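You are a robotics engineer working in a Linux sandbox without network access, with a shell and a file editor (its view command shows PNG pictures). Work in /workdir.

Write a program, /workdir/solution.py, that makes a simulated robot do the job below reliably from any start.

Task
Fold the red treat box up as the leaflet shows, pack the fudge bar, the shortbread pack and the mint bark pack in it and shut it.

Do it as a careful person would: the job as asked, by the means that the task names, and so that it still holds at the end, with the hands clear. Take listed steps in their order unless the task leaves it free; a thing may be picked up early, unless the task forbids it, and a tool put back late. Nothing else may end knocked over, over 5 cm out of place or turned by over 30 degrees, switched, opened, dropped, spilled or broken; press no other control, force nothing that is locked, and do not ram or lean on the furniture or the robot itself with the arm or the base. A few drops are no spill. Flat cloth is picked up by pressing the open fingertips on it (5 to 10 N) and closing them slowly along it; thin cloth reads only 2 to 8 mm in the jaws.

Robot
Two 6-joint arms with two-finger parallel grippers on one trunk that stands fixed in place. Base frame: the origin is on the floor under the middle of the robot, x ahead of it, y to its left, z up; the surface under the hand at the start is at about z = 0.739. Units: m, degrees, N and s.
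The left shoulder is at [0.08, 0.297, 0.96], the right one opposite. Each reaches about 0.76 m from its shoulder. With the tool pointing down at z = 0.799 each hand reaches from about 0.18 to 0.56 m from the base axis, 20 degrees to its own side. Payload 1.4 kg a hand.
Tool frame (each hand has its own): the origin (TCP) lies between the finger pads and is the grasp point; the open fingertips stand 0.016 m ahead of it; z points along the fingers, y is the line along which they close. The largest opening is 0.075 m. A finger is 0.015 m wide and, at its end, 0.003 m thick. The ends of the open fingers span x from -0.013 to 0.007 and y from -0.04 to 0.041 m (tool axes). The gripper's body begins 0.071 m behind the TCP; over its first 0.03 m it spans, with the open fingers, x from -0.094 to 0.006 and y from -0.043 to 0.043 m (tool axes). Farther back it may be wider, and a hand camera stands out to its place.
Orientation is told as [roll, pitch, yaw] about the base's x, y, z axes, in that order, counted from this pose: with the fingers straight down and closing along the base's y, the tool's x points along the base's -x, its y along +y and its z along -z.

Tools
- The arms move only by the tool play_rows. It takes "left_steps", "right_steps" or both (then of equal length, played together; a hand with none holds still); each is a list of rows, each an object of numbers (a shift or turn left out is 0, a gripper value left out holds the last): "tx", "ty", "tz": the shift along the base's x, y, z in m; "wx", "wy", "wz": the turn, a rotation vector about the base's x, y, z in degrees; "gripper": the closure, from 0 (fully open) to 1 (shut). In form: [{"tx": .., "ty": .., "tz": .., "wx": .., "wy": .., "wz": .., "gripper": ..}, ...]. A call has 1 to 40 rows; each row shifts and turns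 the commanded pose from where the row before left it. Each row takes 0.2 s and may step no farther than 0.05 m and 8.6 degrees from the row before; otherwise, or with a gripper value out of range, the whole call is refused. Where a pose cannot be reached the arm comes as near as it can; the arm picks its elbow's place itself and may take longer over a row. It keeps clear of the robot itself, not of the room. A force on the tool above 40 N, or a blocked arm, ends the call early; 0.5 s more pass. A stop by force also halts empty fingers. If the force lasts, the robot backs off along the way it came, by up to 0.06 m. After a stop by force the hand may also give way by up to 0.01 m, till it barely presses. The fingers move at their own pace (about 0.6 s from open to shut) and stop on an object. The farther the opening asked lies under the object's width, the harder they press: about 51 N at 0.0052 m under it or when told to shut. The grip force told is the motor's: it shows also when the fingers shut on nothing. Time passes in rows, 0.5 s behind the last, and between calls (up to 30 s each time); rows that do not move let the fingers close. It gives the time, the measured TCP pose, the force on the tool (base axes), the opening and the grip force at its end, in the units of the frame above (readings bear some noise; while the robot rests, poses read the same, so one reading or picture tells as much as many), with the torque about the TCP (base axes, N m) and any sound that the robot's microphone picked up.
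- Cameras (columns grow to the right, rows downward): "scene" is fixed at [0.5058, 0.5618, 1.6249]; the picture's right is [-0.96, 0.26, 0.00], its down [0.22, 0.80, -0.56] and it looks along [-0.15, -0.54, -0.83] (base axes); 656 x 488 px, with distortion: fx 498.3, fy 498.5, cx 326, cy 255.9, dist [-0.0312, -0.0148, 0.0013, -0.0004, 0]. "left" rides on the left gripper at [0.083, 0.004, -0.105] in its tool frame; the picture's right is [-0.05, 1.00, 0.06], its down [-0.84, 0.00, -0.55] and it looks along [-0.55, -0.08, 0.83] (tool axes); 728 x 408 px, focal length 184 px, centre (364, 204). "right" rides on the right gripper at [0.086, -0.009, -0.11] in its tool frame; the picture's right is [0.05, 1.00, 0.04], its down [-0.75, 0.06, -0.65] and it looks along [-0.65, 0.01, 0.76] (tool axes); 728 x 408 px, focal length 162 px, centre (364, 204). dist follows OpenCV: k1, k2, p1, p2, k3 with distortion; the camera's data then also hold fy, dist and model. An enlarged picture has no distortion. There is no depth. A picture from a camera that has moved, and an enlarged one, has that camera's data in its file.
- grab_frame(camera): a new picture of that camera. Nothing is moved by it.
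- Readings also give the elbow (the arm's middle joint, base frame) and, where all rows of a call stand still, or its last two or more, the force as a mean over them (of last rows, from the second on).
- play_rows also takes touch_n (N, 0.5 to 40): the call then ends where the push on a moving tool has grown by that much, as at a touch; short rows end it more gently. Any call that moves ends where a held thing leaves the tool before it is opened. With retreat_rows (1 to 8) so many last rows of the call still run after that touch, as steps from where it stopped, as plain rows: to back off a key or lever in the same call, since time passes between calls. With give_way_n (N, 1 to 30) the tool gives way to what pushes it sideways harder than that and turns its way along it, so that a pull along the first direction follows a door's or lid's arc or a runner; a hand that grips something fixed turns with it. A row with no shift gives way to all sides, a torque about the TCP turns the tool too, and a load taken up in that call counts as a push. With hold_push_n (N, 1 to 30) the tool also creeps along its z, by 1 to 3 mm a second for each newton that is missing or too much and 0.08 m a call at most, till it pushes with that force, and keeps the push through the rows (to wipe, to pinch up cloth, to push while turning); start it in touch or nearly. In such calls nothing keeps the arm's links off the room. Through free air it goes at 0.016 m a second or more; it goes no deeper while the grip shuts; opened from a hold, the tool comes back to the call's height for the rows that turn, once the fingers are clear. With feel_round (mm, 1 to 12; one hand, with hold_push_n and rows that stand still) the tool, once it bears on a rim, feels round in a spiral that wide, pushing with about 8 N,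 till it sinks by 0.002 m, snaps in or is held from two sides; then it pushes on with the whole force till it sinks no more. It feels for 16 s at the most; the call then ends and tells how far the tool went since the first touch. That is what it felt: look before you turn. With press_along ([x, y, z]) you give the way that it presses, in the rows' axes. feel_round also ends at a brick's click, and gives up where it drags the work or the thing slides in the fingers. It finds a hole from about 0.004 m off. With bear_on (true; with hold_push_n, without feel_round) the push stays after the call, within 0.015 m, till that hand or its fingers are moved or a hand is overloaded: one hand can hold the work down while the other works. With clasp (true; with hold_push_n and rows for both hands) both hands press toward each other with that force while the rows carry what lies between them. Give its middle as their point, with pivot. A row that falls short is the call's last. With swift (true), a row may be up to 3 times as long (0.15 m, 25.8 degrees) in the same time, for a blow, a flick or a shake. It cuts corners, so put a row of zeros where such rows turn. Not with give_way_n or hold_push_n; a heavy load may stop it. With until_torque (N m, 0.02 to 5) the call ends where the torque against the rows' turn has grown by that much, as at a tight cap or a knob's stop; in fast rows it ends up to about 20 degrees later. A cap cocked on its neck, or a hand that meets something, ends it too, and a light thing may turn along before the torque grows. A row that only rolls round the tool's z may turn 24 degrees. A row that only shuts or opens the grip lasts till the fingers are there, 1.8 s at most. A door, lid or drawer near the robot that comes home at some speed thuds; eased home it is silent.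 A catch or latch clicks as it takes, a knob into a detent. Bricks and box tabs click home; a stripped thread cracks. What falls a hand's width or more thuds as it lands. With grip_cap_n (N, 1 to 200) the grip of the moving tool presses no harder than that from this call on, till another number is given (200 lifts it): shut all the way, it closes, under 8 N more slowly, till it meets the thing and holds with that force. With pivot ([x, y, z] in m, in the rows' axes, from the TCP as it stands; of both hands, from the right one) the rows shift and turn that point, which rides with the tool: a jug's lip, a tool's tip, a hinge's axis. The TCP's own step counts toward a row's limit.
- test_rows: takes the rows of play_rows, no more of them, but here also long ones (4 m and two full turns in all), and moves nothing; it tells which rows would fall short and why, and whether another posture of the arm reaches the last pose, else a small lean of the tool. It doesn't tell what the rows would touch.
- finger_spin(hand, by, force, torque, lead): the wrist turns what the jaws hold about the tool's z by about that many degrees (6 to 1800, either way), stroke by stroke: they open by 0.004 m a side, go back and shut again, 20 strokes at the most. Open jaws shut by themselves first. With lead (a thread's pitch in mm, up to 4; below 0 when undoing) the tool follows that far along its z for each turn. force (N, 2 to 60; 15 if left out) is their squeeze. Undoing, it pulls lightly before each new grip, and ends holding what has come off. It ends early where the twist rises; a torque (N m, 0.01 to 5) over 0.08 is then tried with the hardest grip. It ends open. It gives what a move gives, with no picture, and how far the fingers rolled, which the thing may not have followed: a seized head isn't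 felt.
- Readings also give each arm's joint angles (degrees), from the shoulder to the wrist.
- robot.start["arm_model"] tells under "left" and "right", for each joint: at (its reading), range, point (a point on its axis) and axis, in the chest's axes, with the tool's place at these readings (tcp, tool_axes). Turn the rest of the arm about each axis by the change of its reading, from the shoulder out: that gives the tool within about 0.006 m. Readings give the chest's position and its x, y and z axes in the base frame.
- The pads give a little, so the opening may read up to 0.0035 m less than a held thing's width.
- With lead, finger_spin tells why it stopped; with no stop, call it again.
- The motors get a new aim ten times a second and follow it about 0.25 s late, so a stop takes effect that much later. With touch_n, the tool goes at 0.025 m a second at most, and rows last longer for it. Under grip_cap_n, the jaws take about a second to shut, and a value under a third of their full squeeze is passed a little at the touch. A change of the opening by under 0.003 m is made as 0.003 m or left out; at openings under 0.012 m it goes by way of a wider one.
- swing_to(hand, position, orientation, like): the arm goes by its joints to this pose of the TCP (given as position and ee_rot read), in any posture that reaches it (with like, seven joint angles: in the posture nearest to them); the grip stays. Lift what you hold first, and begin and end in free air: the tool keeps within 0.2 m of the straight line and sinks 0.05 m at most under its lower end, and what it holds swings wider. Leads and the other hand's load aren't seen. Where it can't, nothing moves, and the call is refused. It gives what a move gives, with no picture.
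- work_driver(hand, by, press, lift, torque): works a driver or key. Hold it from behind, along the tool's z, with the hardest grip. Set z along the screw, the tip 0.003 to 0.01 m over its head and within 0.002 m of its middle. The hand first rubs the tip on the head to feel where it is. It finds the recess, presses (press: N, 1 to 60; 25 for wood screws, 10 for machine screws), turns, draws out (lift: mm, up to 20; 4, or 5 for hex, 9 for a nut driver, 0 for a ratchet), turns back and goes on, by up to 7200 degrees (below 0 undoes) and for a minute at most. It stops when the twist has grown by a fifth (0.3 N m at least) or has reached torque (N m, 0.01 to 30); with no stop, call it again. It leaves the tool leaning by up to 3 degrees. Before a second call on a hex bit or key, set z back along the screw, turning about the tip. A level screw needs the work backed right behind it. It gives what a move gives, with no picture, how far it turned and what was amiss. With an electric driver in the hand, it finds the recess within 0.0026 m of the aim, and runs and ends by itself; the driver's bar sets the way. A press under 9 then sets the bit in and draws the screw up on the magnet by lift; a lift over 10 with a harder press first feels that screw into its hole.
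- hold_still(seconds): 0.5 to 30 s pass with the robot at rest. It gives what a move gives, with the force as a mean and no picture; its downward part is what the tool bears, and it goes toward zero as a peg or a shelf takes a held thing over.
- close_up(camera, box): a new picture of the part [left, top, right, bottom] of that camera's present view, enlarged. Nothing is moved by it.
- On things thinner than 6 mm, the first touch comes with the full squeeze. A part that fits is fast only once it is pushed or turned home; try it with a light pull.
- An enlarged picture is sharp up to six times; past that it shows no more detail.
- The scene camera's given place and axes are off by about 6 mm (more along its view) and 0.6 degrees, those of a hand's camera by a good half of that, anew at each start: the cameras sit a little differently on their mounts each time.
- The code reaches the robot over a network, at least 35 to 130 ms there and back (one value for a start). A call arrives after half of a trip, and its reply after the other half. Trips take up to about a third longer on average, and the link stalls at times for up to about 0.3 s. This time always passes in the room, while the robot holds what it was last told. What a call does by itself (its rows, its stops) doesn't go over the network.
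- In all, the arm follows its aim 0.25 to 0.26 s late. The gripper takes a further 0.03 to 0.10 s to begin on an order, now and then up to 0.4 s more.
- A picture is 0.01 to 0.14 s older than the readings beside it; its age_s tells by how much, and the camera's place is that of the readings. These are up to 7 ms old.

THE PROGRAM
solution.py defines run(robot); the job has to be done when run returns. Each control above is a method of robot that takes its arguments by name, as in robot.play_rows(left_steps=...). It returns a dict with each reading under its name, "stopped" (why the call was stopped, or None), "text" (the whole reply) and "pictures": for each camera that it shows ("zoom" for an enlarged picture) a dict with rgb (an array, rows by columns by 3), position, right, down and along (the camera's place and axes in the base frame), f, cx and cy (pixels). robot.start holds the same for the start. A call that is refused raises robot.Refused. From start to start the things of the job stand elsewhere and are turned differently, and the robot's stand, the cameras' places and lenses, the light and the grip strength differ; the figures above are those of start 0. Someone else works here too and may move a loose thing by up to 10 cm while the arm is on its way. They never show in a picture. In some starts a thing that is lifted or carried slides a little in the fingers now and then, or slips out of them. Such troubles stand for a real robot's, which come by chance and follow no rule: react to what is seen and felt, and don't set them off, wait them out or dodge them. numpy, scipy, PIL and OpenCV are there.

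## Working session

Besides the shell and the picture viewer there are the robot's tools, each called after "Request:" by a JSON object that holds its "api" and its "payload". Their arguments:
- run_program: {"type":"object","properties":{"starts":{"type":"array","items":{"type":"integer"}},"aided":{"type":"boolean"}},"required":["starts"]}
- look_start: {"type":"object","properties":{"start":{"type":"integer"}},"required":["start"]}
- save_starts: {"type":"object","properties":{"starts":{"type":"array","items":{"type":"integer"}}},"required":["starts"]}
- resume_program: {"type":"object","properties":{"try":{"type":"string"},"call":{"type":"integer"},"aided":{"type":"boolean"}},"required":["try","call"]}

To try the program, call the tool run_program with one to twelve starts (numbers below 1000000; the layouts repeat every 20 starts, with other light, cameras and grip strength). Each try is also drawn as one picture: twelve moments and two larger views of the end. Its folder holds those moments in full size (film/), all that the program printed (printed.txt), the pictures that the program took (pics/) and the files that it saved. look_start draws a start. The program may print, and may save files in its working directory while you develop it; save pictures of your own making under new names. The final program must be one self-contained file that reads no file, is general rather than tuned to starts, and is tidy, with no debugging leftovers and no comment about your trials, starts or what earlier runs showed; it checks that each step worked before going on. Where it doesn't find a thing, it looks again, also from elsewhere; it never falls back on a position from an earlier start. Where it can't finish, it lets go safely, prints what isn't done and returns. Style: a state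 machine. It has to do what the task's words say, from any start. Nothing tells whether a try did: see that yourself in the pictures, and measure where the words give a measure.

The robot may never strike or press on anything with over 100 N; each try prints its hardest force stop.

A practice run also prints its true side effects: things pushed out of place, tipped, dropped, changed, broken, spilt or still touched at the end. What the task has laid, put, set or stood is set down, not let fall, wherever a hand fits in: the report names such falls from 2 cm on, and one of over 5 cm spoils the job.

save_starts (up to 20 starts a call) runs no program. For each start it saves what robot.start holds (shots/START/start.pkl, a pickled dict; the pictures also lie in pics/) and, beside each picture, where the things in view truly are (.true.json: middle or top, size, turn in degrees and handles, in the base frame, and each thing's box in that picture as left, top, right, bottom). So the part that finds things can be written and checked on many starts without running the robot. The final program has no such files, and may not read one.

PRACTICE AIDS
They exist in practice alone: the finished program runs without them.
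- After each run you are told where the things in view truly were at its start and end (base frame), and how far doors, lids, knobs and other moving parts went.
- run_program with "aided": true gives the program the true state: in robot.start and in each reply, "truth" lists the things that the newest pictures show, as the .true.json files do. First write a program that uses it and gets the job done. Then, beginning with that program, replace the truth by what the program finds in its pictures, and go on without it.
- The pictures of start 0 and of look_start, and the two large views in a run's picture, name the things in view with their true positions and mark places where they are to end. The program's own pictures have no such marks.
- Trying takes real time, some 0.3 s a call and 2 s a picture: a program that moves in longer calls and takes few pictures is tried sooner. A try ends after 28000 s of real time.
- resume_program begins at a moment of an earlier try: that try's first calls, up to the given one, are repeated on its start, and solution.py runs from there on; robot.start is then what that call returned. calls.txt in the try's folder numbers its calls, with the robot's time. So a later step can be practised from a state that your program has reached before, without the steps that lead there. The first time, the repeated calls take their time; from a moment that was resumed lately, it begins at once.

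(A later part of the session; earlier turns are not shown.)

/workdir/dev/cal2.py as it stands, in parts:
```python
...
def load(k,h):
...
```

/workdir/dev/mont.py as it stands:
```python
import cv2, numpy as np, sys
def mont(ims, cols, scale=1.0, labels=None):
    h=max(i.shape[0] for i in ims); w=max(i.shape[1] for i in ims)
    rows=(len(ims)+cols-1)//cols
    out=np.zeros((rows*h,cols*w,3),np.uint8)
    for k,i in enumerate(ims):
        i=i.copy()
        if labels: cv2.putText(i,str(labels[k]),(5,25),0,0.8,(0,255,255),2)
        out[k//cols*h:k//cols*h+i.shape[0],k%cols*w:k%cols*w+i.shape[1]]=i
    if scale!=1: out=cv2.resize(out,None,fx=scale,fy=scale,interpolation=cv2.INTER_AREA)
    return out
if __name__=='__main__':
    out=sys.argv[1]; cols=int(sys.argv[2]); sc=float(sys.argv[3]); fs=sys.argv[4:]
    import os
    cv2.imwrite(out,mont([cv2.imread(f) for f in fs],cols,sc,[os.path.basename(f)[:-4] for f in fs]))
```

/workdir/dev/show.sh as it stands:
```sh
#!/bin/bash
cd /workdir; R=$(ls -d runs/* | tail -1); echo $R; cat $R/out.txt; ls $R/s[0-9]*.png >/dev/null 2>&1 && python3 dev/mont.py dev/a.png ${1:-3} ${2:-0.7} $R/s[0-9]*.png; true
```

```bash
cd /workdir && dev/show.sh 4 0.6 | cut -c1-190 | grep -v '^plan'
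```

```text
runs/072_start1
lid R(0 17 80) e(0 -1 0) F(-2 -1 -3) box(378 -11 -180) top=87 front=89 inner=92 front ear+=90 front ear-=90 back ear+=88? side+=89 back=90 side-=89? wing+=90 lid=70 back ear-=84? wing-=94 fl
go L(1 -100 55) e(1 0 0) F(6 -7 -1) R(2 16 80) e(2 3 0) F(7 7 3) box(378 -11 -180) flap=70
go L(0 -88 51) e(0 -9 -4) F(-8 1 -1) R(2 16 81) e(2 3 1) F(6 8 4) box(378 -11 -180) lid=68 flap=87
settled L(0 -78 54) e(-1 0 -1) F(-3 -1 -5) R(2 16 83) e(1 3 3) F(5 7 4) box(379 -10 180) flap=100
down L(0 -81 53) e(-1 -3 -2) F(-4 -1 -6) R(2 15 80) e(1 3 5) F(-1 3 8) box(379 -10 180) back ear+=90 flap=98
down L(1 -82 55) e(0 -4 0) F(-3 -1 -5) R(1 11 66) e(0 1 -2) F(-1 1 6) box(379 -10 180) lid=79
down L(3 -74 60) e(2 4 5) F(0 0 -3) R(1 11 53) e(0 3 -6) F(-2 0 4) box(379 -10 180) back=87 lid=92 flap=88
go L(5 -93 57) e(4 1 -3) F(-6 4 -3) R(1 11 49) e(0 4 -6) F(2 3 6) box(379 -10 180) lid=95 flap=85
press R(0 8 49) e(0 2 -2) F(1 4 17) box(379 -10 180) back=90 lid=92 flap=88
free box(379 -10 180) back=88
end box(379 -10 180) top=87? front=89? inner=92? front ear+=90? front ear-=90? back ear+=90 side+=90? back=88 side-=90? wing+=90? lid=92? back ear-=84? wing-=94? flap=88?
```

View /workdir/dev/a.png

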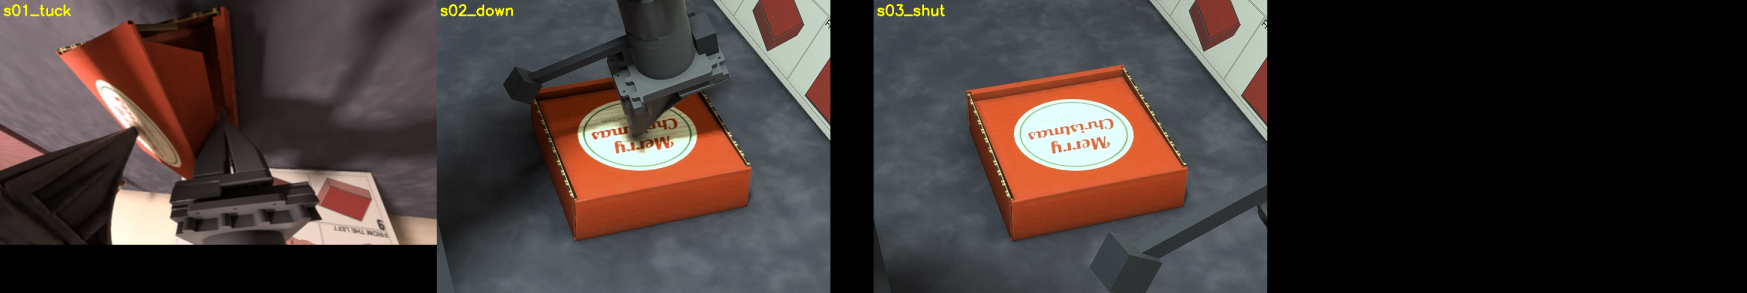

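```bash
cd /workdir
python3 - <<'EOF'
import pickle,cv2,numpy as np
ims=[]
for k in range(20):
    s=pickle.load(open(f'shots/{k}/start.pkl','rb')); p=s['pictures']
    print(k,np.round(p['scene']['position'],2),round(p['scene']['f']),[(c[0],round(p[c]['f']),p[c].get('model'),np.round(p[c].get('dist',[0])[:2],2).tolist()) for c in('left','right')],p['scene'].get('model'))
    im=cv2.resize(p['scene']['rgb'][...,::-1],None,fx=0.6,fy=0.6,interpolation=cv2.INTER_AREA); cv2.putText(im,str(k),(4,20),0,0.7,(0,255,255),2); ims.append(im)
cv2.imwrite('dev/a.png',np.vstack([np.hstack(ims[i:i+5]) for i in range(0,20,5)]))
EOF
```

```text
0 [0.51 0.56 1.62] 498 [('l', 184, None, [0]), ('r', 162, None, [0])] radial
1 [ 0.13 -0.79  1.4 ] 552 [('l', 194, None, [0]), ('r', 183, None, [0])] radial
2 [-0.45  1.11  2.2 ] 669 [('l', 179, None, [0]), ('r', 164, None, [0])] radial
3 [-0.15  0.67  1.46] 555 [('l', 171, None, [0]), ('r', 167, None, [0])] radial
4 [ 0.41 -0.65  1.51] 468 [('l', 184, None, [0]), ('r', 192, None, [0])] radial
5 [-0.   -0.84  1.36] 569 [('l', 169, None, [0]), ('r', 167, None, [0])] radial
6 [ 0.37 -0.57  1.66] 498 [('l', 169, None, [0]), ('r', 183, None, [0])] radial
7 [0.2  0.22 1.78] 539 [('l', 164, None, [0]), ('r', 190, None, [0])] radial
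8 [0.15 0.16 1.93] 484 [('l', 170, None, [0]), ('r', 160, None, [0])] radial
9 [ 0.4  -0.68  1.37] 516 [('l', 167, None, [0]), ('r', 157, None, [0])] radial
10 [-0.33 -0.77  2.29] 662 [('l', 176, None, [0]), ('r', 189, None, [0])] radial
11 [0.13 1.01 1.54] 662 [('l', 163, None, [0]), ('r', 183, None, [0])] radial
12 [-0.27 -0.76  1.78] 656 [('l', 163, None, [0]), ('r', 194, None, [0])] radial
13 [0.16 0.51 1.64] 460 [('l', 175, None, [0]), ('r', 195, None, [0])] radial
14 [0.42 0.97 1.45] 495 [('l', 173, None, [0]), ('r', 182, None, [0])] radial
15 [ 0.12 -0.84  1.6 ] 451 [('l', 191, None, [0]), ('r', 181, None, [0])] radial
16 [0.19 1.07 1.62] 642 [('l', 185, None, [0]), ('r', 170, None, [0])] radial
17 [0.38 0.74 1.48] 553 [('l', 191, None, [0]), ('r', 171, None, [0])] radial
18 [ 0.2  -0.86  1.47] 428 [('l', 162, None, [0]), ('r', 191, None, [0])] radial
19 [-0.32 -1.38  1.76] 656 [('l', 186, None, [0]), ('r', 193, None, [0])] radial
```

View /workdir/dev/a.png

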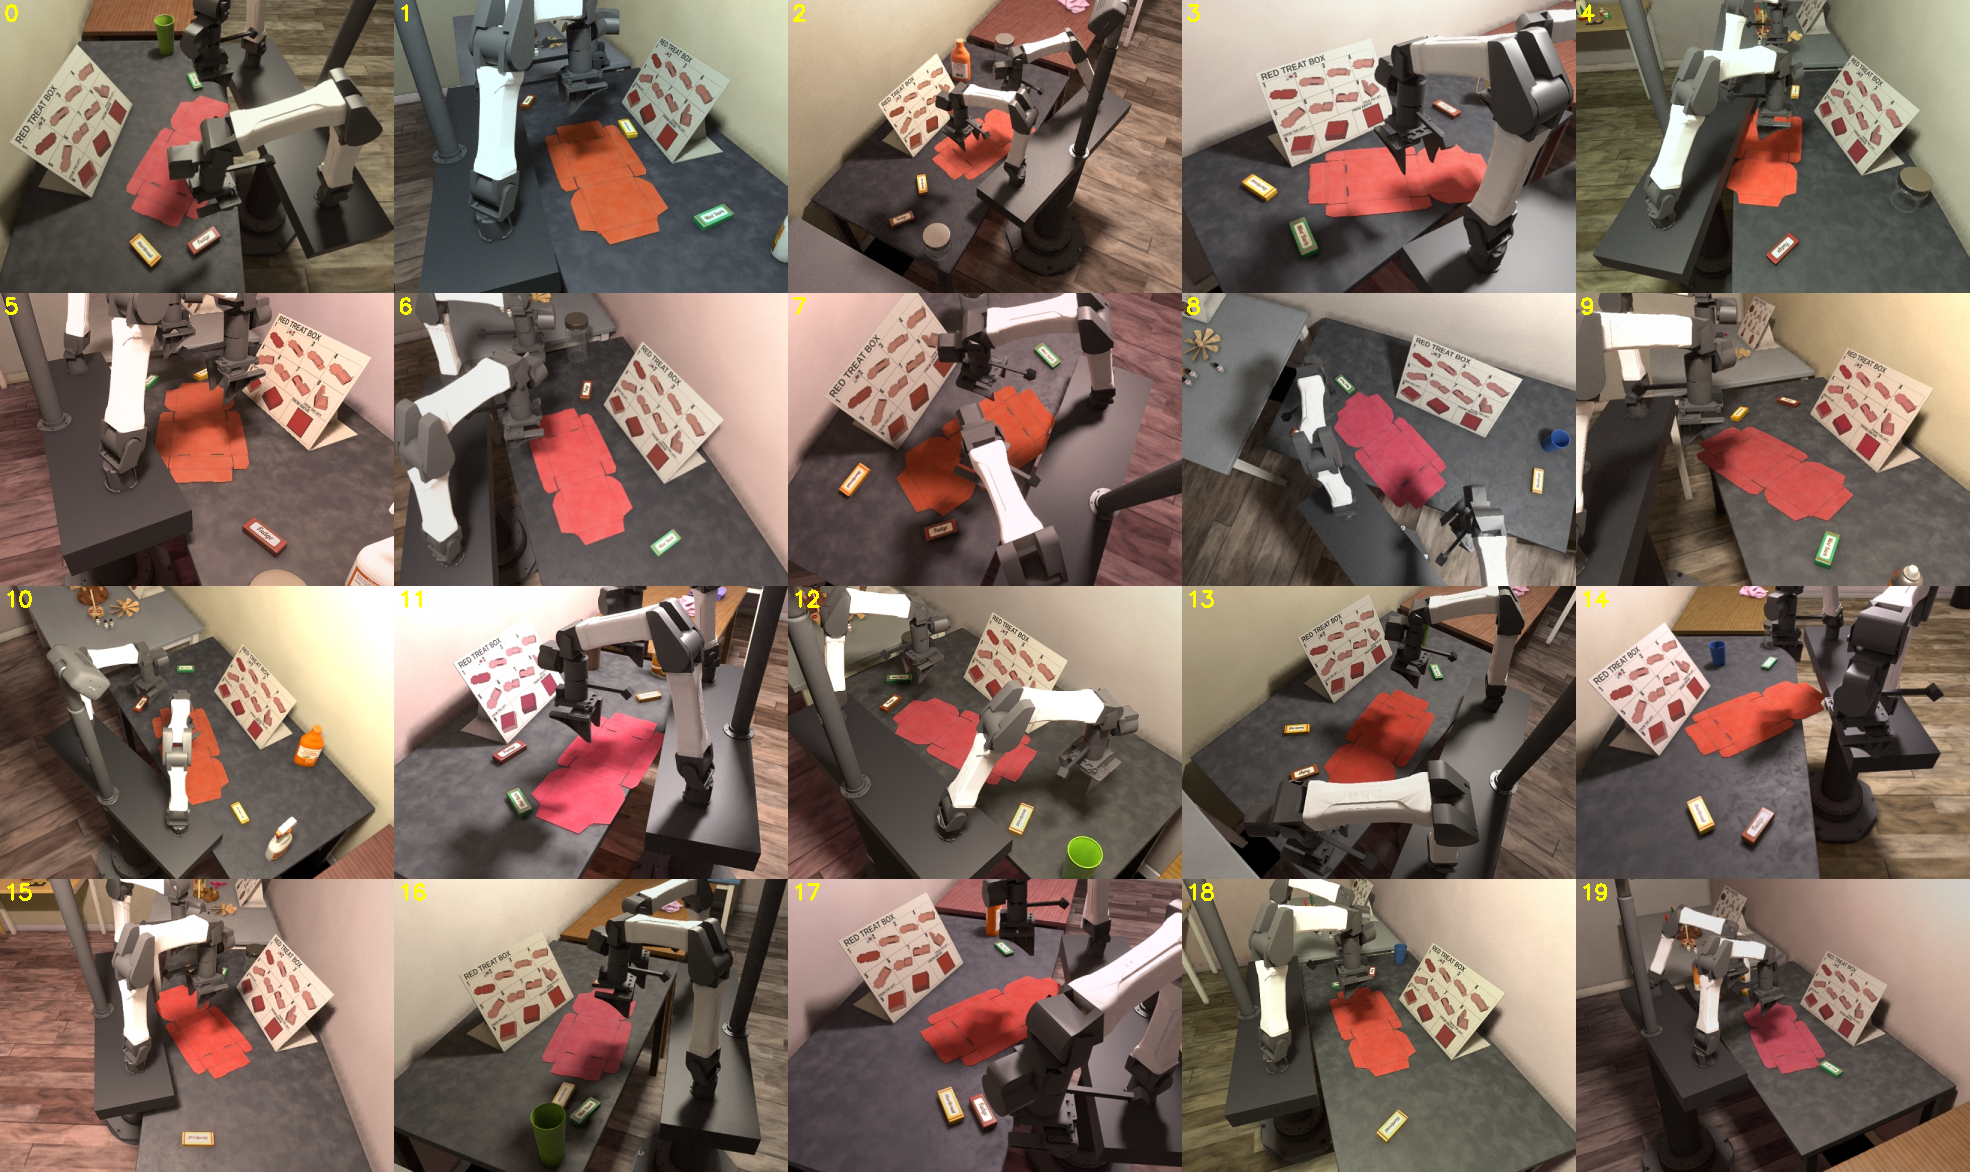

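```bash
cd /workdir && wc -l src/*.py dev/*.py && ls runs | tail -5
```

```text
   131 src/a_kin.py
   112 src/b_box.py
   124 src/c_arm.py
   127 src/d_rig.py
   225 src/e_plan.py
     8 dev/L.py
    54 dev/cal1.py
    42 dev/cal2.py
    25 dev/cal3.py
    25 dev/cal4.py
     2 dev/calvals.py
    51 dev/colfit.py
    34 dev/dry.py
    20 dev/e1.py
     8 dev/e10.py
    24 dev/e11.py
     4 dev/e12.py
     8 dev/e13.py
    19 dev/e14.py
     3 dev/e15.py
     5 dev/e16.py
     5 dev/e17.py
     8 dev/e18.py
     3 dev/e19.py
    26 dev/e2.py
    18 dev/e3.py
    20 dev/e4.py
    20 dev/e5.py
    23 dev/e6.py
    23 dev/e7.py
    27 dev/e8.py
    21 dev/e9.py
    19 dev/fr.py
    20 dev/fr2.py
    33 dev/geo.py
    14 dev/mk.py
    15 dev/mont.py
    70 dev/old_arm.py
   102 dev/old_kin.py
    24 dev/outline.py
    73 dev/p1.py
    51 dev/p2.py
    67 dev/p3.py
    14 dev/plot.py
    11 dev/probe.py
    25 dev/rect.py
    20 dev/scan.py
    13 dev/t.py
    12 dev/t2.py
    47 dev/x0.py
    90 dev/x1.py
  1965 total
068_start1
069_start1
070_start1
071_start1
072_start1
```

```bash
cd /workdir && cat src/a_kin.py src/b_box.py
```

```text
import math
import re
from contextlib import suppress
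from typing import NamedTuple

import cv2
import numpy as np
from scipy.spatial.transform import Rotation

MM = 0.001
UP = np.array([0.0, 0.0, 1.0])
TOOL_DOWN = np.diag([-1.0, 1.0, -1.0])


def unit(v):
    v = np.asarray(v, float)
    return v / np.linalg.norm(v)


def rotvec_matrix(w):
    return cv2.Rodrigues(np.asarray(w, float))[0]


def matrix_rotvec(R):
    return Rotation.from_matrix(R).as_rotvec()


def turn(axis, degrees):
    return rotvec_matrix(unit(axis) * math.radians(degrees))


def pose(R=None, p=None):
    R = np.eye(3) if R is None else R
    p = np.zeros(3) if p is None else np.asarray(p, float)
    T = np.zeros(np.broadcast_shapes(R.shape[:-2], p.shape[:-1]) + (4, 4))
    T[..., :3, :3], T[..., :3, 3], T[..., 3, 3] = R, p, 1
    return T


def inverse(T):
    R = np.swapaxes(T[..., :3, :3], -1, -2)
    return pose(R, -(R @ T[..., :3, 3:])[..., 0])


def apply(T, points):
    """A point, or rows of points, moved by a pose or by each of a stack of poses."""
    points = np.asarray(points, float)
    if points.ndim == 1:
        return T[..., :3, :3] @ points + T[..., :3, 3]
    return points @ np.swapaxes(T[..., :3, :3], -1, -2) + T[..., None, :3, 3]


def about(point, axis, degrees):
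    R = turn(axis, degrees)
    return pose(R, np.asarray(point, float) - R @ point)


def blend(A, B, s):
    w = matrix_rotvec(B[:3, :3] @ A[:3, :3].T)
    return pose(rotvec_matrix(w * s) @ A[:3, :3], A[:3, 3] + s * (B[:3, 3] - A[:3, 3]))


def gap(A, B):
    """Shift and rotation vector (radians) that lead from pose A to pose B."""
    return np.r_[B[:3, 3] - A[:3, 3], matrix_rotvec(B[:3, :3] @ A[:3, :3].T)]


def spin(axis, angle):
    """Rotation matrices about the x (0), y (1) or z (2) axis for an array of angles."""
    angle = np.asarray(angle, float)
    R = np.zeros(angle.shape + (3, 3))
    i, j = (axis + 1) % 3, (axis + 2) % 3
    R[..., axis, axis] = 1
    R[..., i, i] = R[..., j, j] = np.cos(angle)
    R[..., j, i] = np.sin(angle)
    R[..., i, j] = -R[..., j, i]
    return R


class Chain:
    """Closed-form kinematics of one arm. Joint angles are in radians; all methods take stacks, too."""
    JOINTS = [0, 1, 3, 4, 5, 6]
    SHOULDER = np.array([0.02, 0, 0])
    UPPER = np.array([0, 0, 0.264])
    FORE = np.array([0.245, 0, 0.06])
    NECK = np.array([0, 0, -0.074])
    WRIST = np.array([-0.044, 0, -0.1663])

    def __init__(self, model, chest):
        self.low, self.high = np.radians(model['range'])[self.JOINTS].T
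        self.root = np.array(chest) + np.array(model['point'][0]) * [1, 1, 0]
        self.side = np.sign(self.root[1])

    def links(self, q):
        """Poses of the upper arm, the forearm, the neck (at the wrist) and the tool."""
        q = np.moveaxis(np.asarray(q, float), -1, 0)
        yaw = spin(2, -self.side * q[0])
        upper = pose(yaw @ spin(1, q[1]), self.root + yaw @ self.SHOULDER)
        fore = upper @ pose(spin(1, q[2] - math.pi / 2), self.UPPER)
        neck = fore @ pose(spin(1, q[3] - math.pi / 2), self.FORE) @ pose(None, self.NECK)
        hand = spin(0, self.side * (q[4] - math.pi / 2)) @ spin(2, self.side * q[5]) @ TOOL_DOWN
        return upper, fore, neck, neck @ pose(hand, -hand @ self.WRIST)

    def forward(self, q):
        return self.links(q)[3]

    def axes(self, q):
        """The tool's pose, a point on each joint's axis and the axes."""
        upper, fore, neck, tool = self.links(q)
        across, wrist = upper[..., :3, 1], neck[..., :3, 3]
        points = self.root, upper[..., :3, 3], fore[..., :3, 3], apply(fore, self.FORE), wrist, wrist
        axes = -self.side * UP, across, across, across, self.side * neck[..., :3, 0], -self.side * tool[..., :3, 2]
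        return tool, np.stack(np.broadcast_arrays(*points), -2), np.stack(np.broadcast_arrays(*axes), -2)

    def solve(self, tool):
        """Joint angles for a tool pose and the least room that they have to a joint's end."""
        R = tool[..., :3, :3]
        wrist = tool[..., :3, 3] + R @ self.WRIST - self.root
        azimuth = np.arctan2(wrist[..., 1], wrist[..., 0])
        local = spin(2, -azimuth) @ R @ TOOL_DOWN
        pitch = np.arctan2(local[..., 0, 2], local[..., 2, 2])
        hand = spin(1, -pitch) @ local
        out = np.hypot(wrist[..., 0], wrist[..., 1]) - self.SHOULDER[0] - self.NECK[2] * np.sin(pitch)
        up = wrist[..., 2] - self.NECK[2] * np.cos(pitch)
        a, b, c = self.UPPER[2], np.linalg.norm(self.FORE), np.hypot(out, up)
        shoulder = np.arctan2(out, up) - np.arccos(np.clip((a * a + c * c - b * b) / (2 * a * c), -1, 1))
        elbow = np.arccos(np.clip((c * c - a * a - b * b) / (2 * a * b), -1, 1)) + math.asin(self.FORE[2] / b)
        q = np.stack([-self.side * azimuth, shoulder, elbow, pitch + math.pi - shoulder - elbow,
                      math.pi / 2 + self.side * np.arctan2(-hand[..., 1, 2], hand[..., 2, 2]),
                      self.side * np.arctan2(-hand[..., 0, 1], hand[..., 0, 0])], axis=-1)
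        return q, np.minimum(np.minimum(q - self.low, self.high - q).min(axis=-1), 20 * (a + b - c))


# The blank in its own frame, in mm: u across, v from the front wall to the lid, w up.
HALF_CARD = 1.5


def mirrored(outline):
    return [(-u, v) for u, v in reversed(outline)]


def symmetric(half):
    return half + mirrored(half)


def build_panels():
    """name: (parent, a point on the crease, the crease's axis, anticlockwise outline)"""
    east, west = (1, 0, 0), (-1, 0, 0)
    panels = {
        'base': (None, None, None, symmetric([(86.5, -91.6), (86.5, 91.6)])),
        'front': ('base', (0, -91.6), west, symmetric([(88, -140.5), (88, -96), (86.5, -91.6)])),
        'top': ('front', (0, -140.5), west, symmetric([(84.5, -147.5), (84.5, -140.5)])),
        'inner': ('top', (0, -147.5), west, symmetric(
            [(29.5, -194.2), (33, -197.2), (63.5, -197.2), (67, -194.2), (81, -194.2), (84.5, -147.5)])),
        'back': ('base', (0, 91.6), east, symmetric([(86.5, 91.6), (86.5, 140.7)])),
        'lid': ('back', (0, 140.7), east, symmetric([(82.2, 140.7), (82.2, 313.8)])),
        'flap': ('lid', (0, 313.8), east, symmetric([(77, 313.8), (65.5, 354)])),
    }
    right = {
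        'side': ('base', (86.5, 0), (0, -1, 0),
                 [(86.5, -88.3), (135.6, -88.3), (135.6, 88.3), (86.5, 88.3)]),
        'front ear': ('side', (0, -88.3), west,
                      [(90, -147.2), (123.8, -147.2), (133.7, -127.7), (133.7, -88.3), (90, -88.3)]),
        'back ear': ('side', (0, 88.3), east,
                     [(90, 88.3), (133.7, 88.3), (133.7, 124.8), (123.8, 144.3), (90, 144.3)]),
        'wing': ('lid', (82.2, 0), (0, -1, 0),
                 [(82.2, 147), (90, 149), (98, 153.7), (106.5, 163), (115, 176), (122.8, 191.5),
                  (122.8, 290.5), (82.2, 306.5)]),
    }
    for name, (parent, (u, v), axis, outline) in right.items():
        panels[name + '+'] = (parent + '+' * (parent == 'side'), (u, v), axis, outline)
        panels[name + '-'] = (parent + '-' * (parent == 'side'), (-u, v), (axis[0], -axis[1], 0),
                              mirrored(outline))
    return panels


PANELS = build_panels()


def panel_poses(angles):
    """Pose of each panel in the box frame (m) for the given crease angles (degrees)."""
    poses = {}
    for name, (parent, point, axis, _) in PANELS.items():
        poses[name] = np.eye(4) if parent is None else \
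            poses[parent] @ about(np.r_[point, 0] * MM, axis, angles.get(name, 0.0))
    return poses


def build_rim(spacing=4.0):
    """Points along the cut edges: panel names, places (m) and outward normals."""
    outlines = {name: np.array(panel[3], np.float32) for name, panel in PANELS.items()}
    names, points, normals = [], [], []
    for name, outline in outlines.items():
        for a, b in zip(outline, np.roll(outline, -1, axis=0)):
            length = np.linalg.norm(b - a)
            normal = np.array([b[1] - a[1], a[0] - b[0]]) / length
            count = int(length / spacing)
            for s in (np.arange(count) + 0.5) / max(count, 1):
                p = a + s * (b - a)
                beyond = [tuple(map(float, p + d * normal)) for d in (1.0, 5.0)]
                if all(cv2.pointPolygonTest(o, x, False) < 0 for o in outlines.values() for x in beyond):
                    names.append(name)
                    points.append(np.r_[p, 0] * MM)
                    normals.append(np.r_[normal, 0])
    return np.array(names), np.array(points), np.array(normals)


RIM_PANEL, RIM_POINT, RIM_NORMAL = build_rim()


class View:
    """A picture with its camera; the pose has x right, y down and z along the view."""

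    def __init__(self, picture, camera_pose=None):
        self.rgb = picture['rgb']
        axes = np.array([picture['right'], picture['down'], picture['along']]).T
        self.told = pose(Rotation.from_matrix(axes).as_matrix(), picture['position'])
        self.pose = self.told.copy() if camera_pose is None else camera_pose
        self.focal = np.array([picture['f'], picture.get('fy', picture['f'])])
        self.centre = np.array([picture['cx'], picture['cy']]) - 0.5
        self.dist = np.array(picture.get('dist', np.zeros(5)), float)
        self.size = np.array(self.rgb.shape[1::-1])

    def project(self, points, camera_pose=None):
        T = self.pose if camera_pose is None else camera_pose
        local = (np.asarray(points, float) - T[:3, 3]) @ T[:3, :3]
        xy = local[..., :2] / np.maximum(local[..., 2:], 1e-4)
        if self.dist.any():
            k1, k2, p1, p2, k3 = self.dist
            x, y = xy[..., 0], xy[..., 1]
            r2 = np.minimum(x * x + y * y, 1.2)
            radial = 1 + r2 * (k1 + r2 * (k2 + r2 * k3))
            xy = np.stack([x * radial + 2 * p1 * x * y + p2 * (r2 + 2 * x * x),
                           y * radial + p1 * (r2 + 2 * y * y) + 2 * p2 * x * y], axis=-1)
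        return xy * self.focal + self.centre

    def inside(self, pixels, margin=2):
        return ((pixels >= margin) & (pixels <= self.size - 1 - margin)).all(axis=-1)


def sample(image, pixels):
    pixels = np.clip(pixels, -1e4, 1e4).astype(np.float32)
    return cv2.remap(image, pixels[..., 0], pixels[..., 1], cv2.INTER_LINEAR, borderMode=cv2.BORDER_REPLICATE)
```

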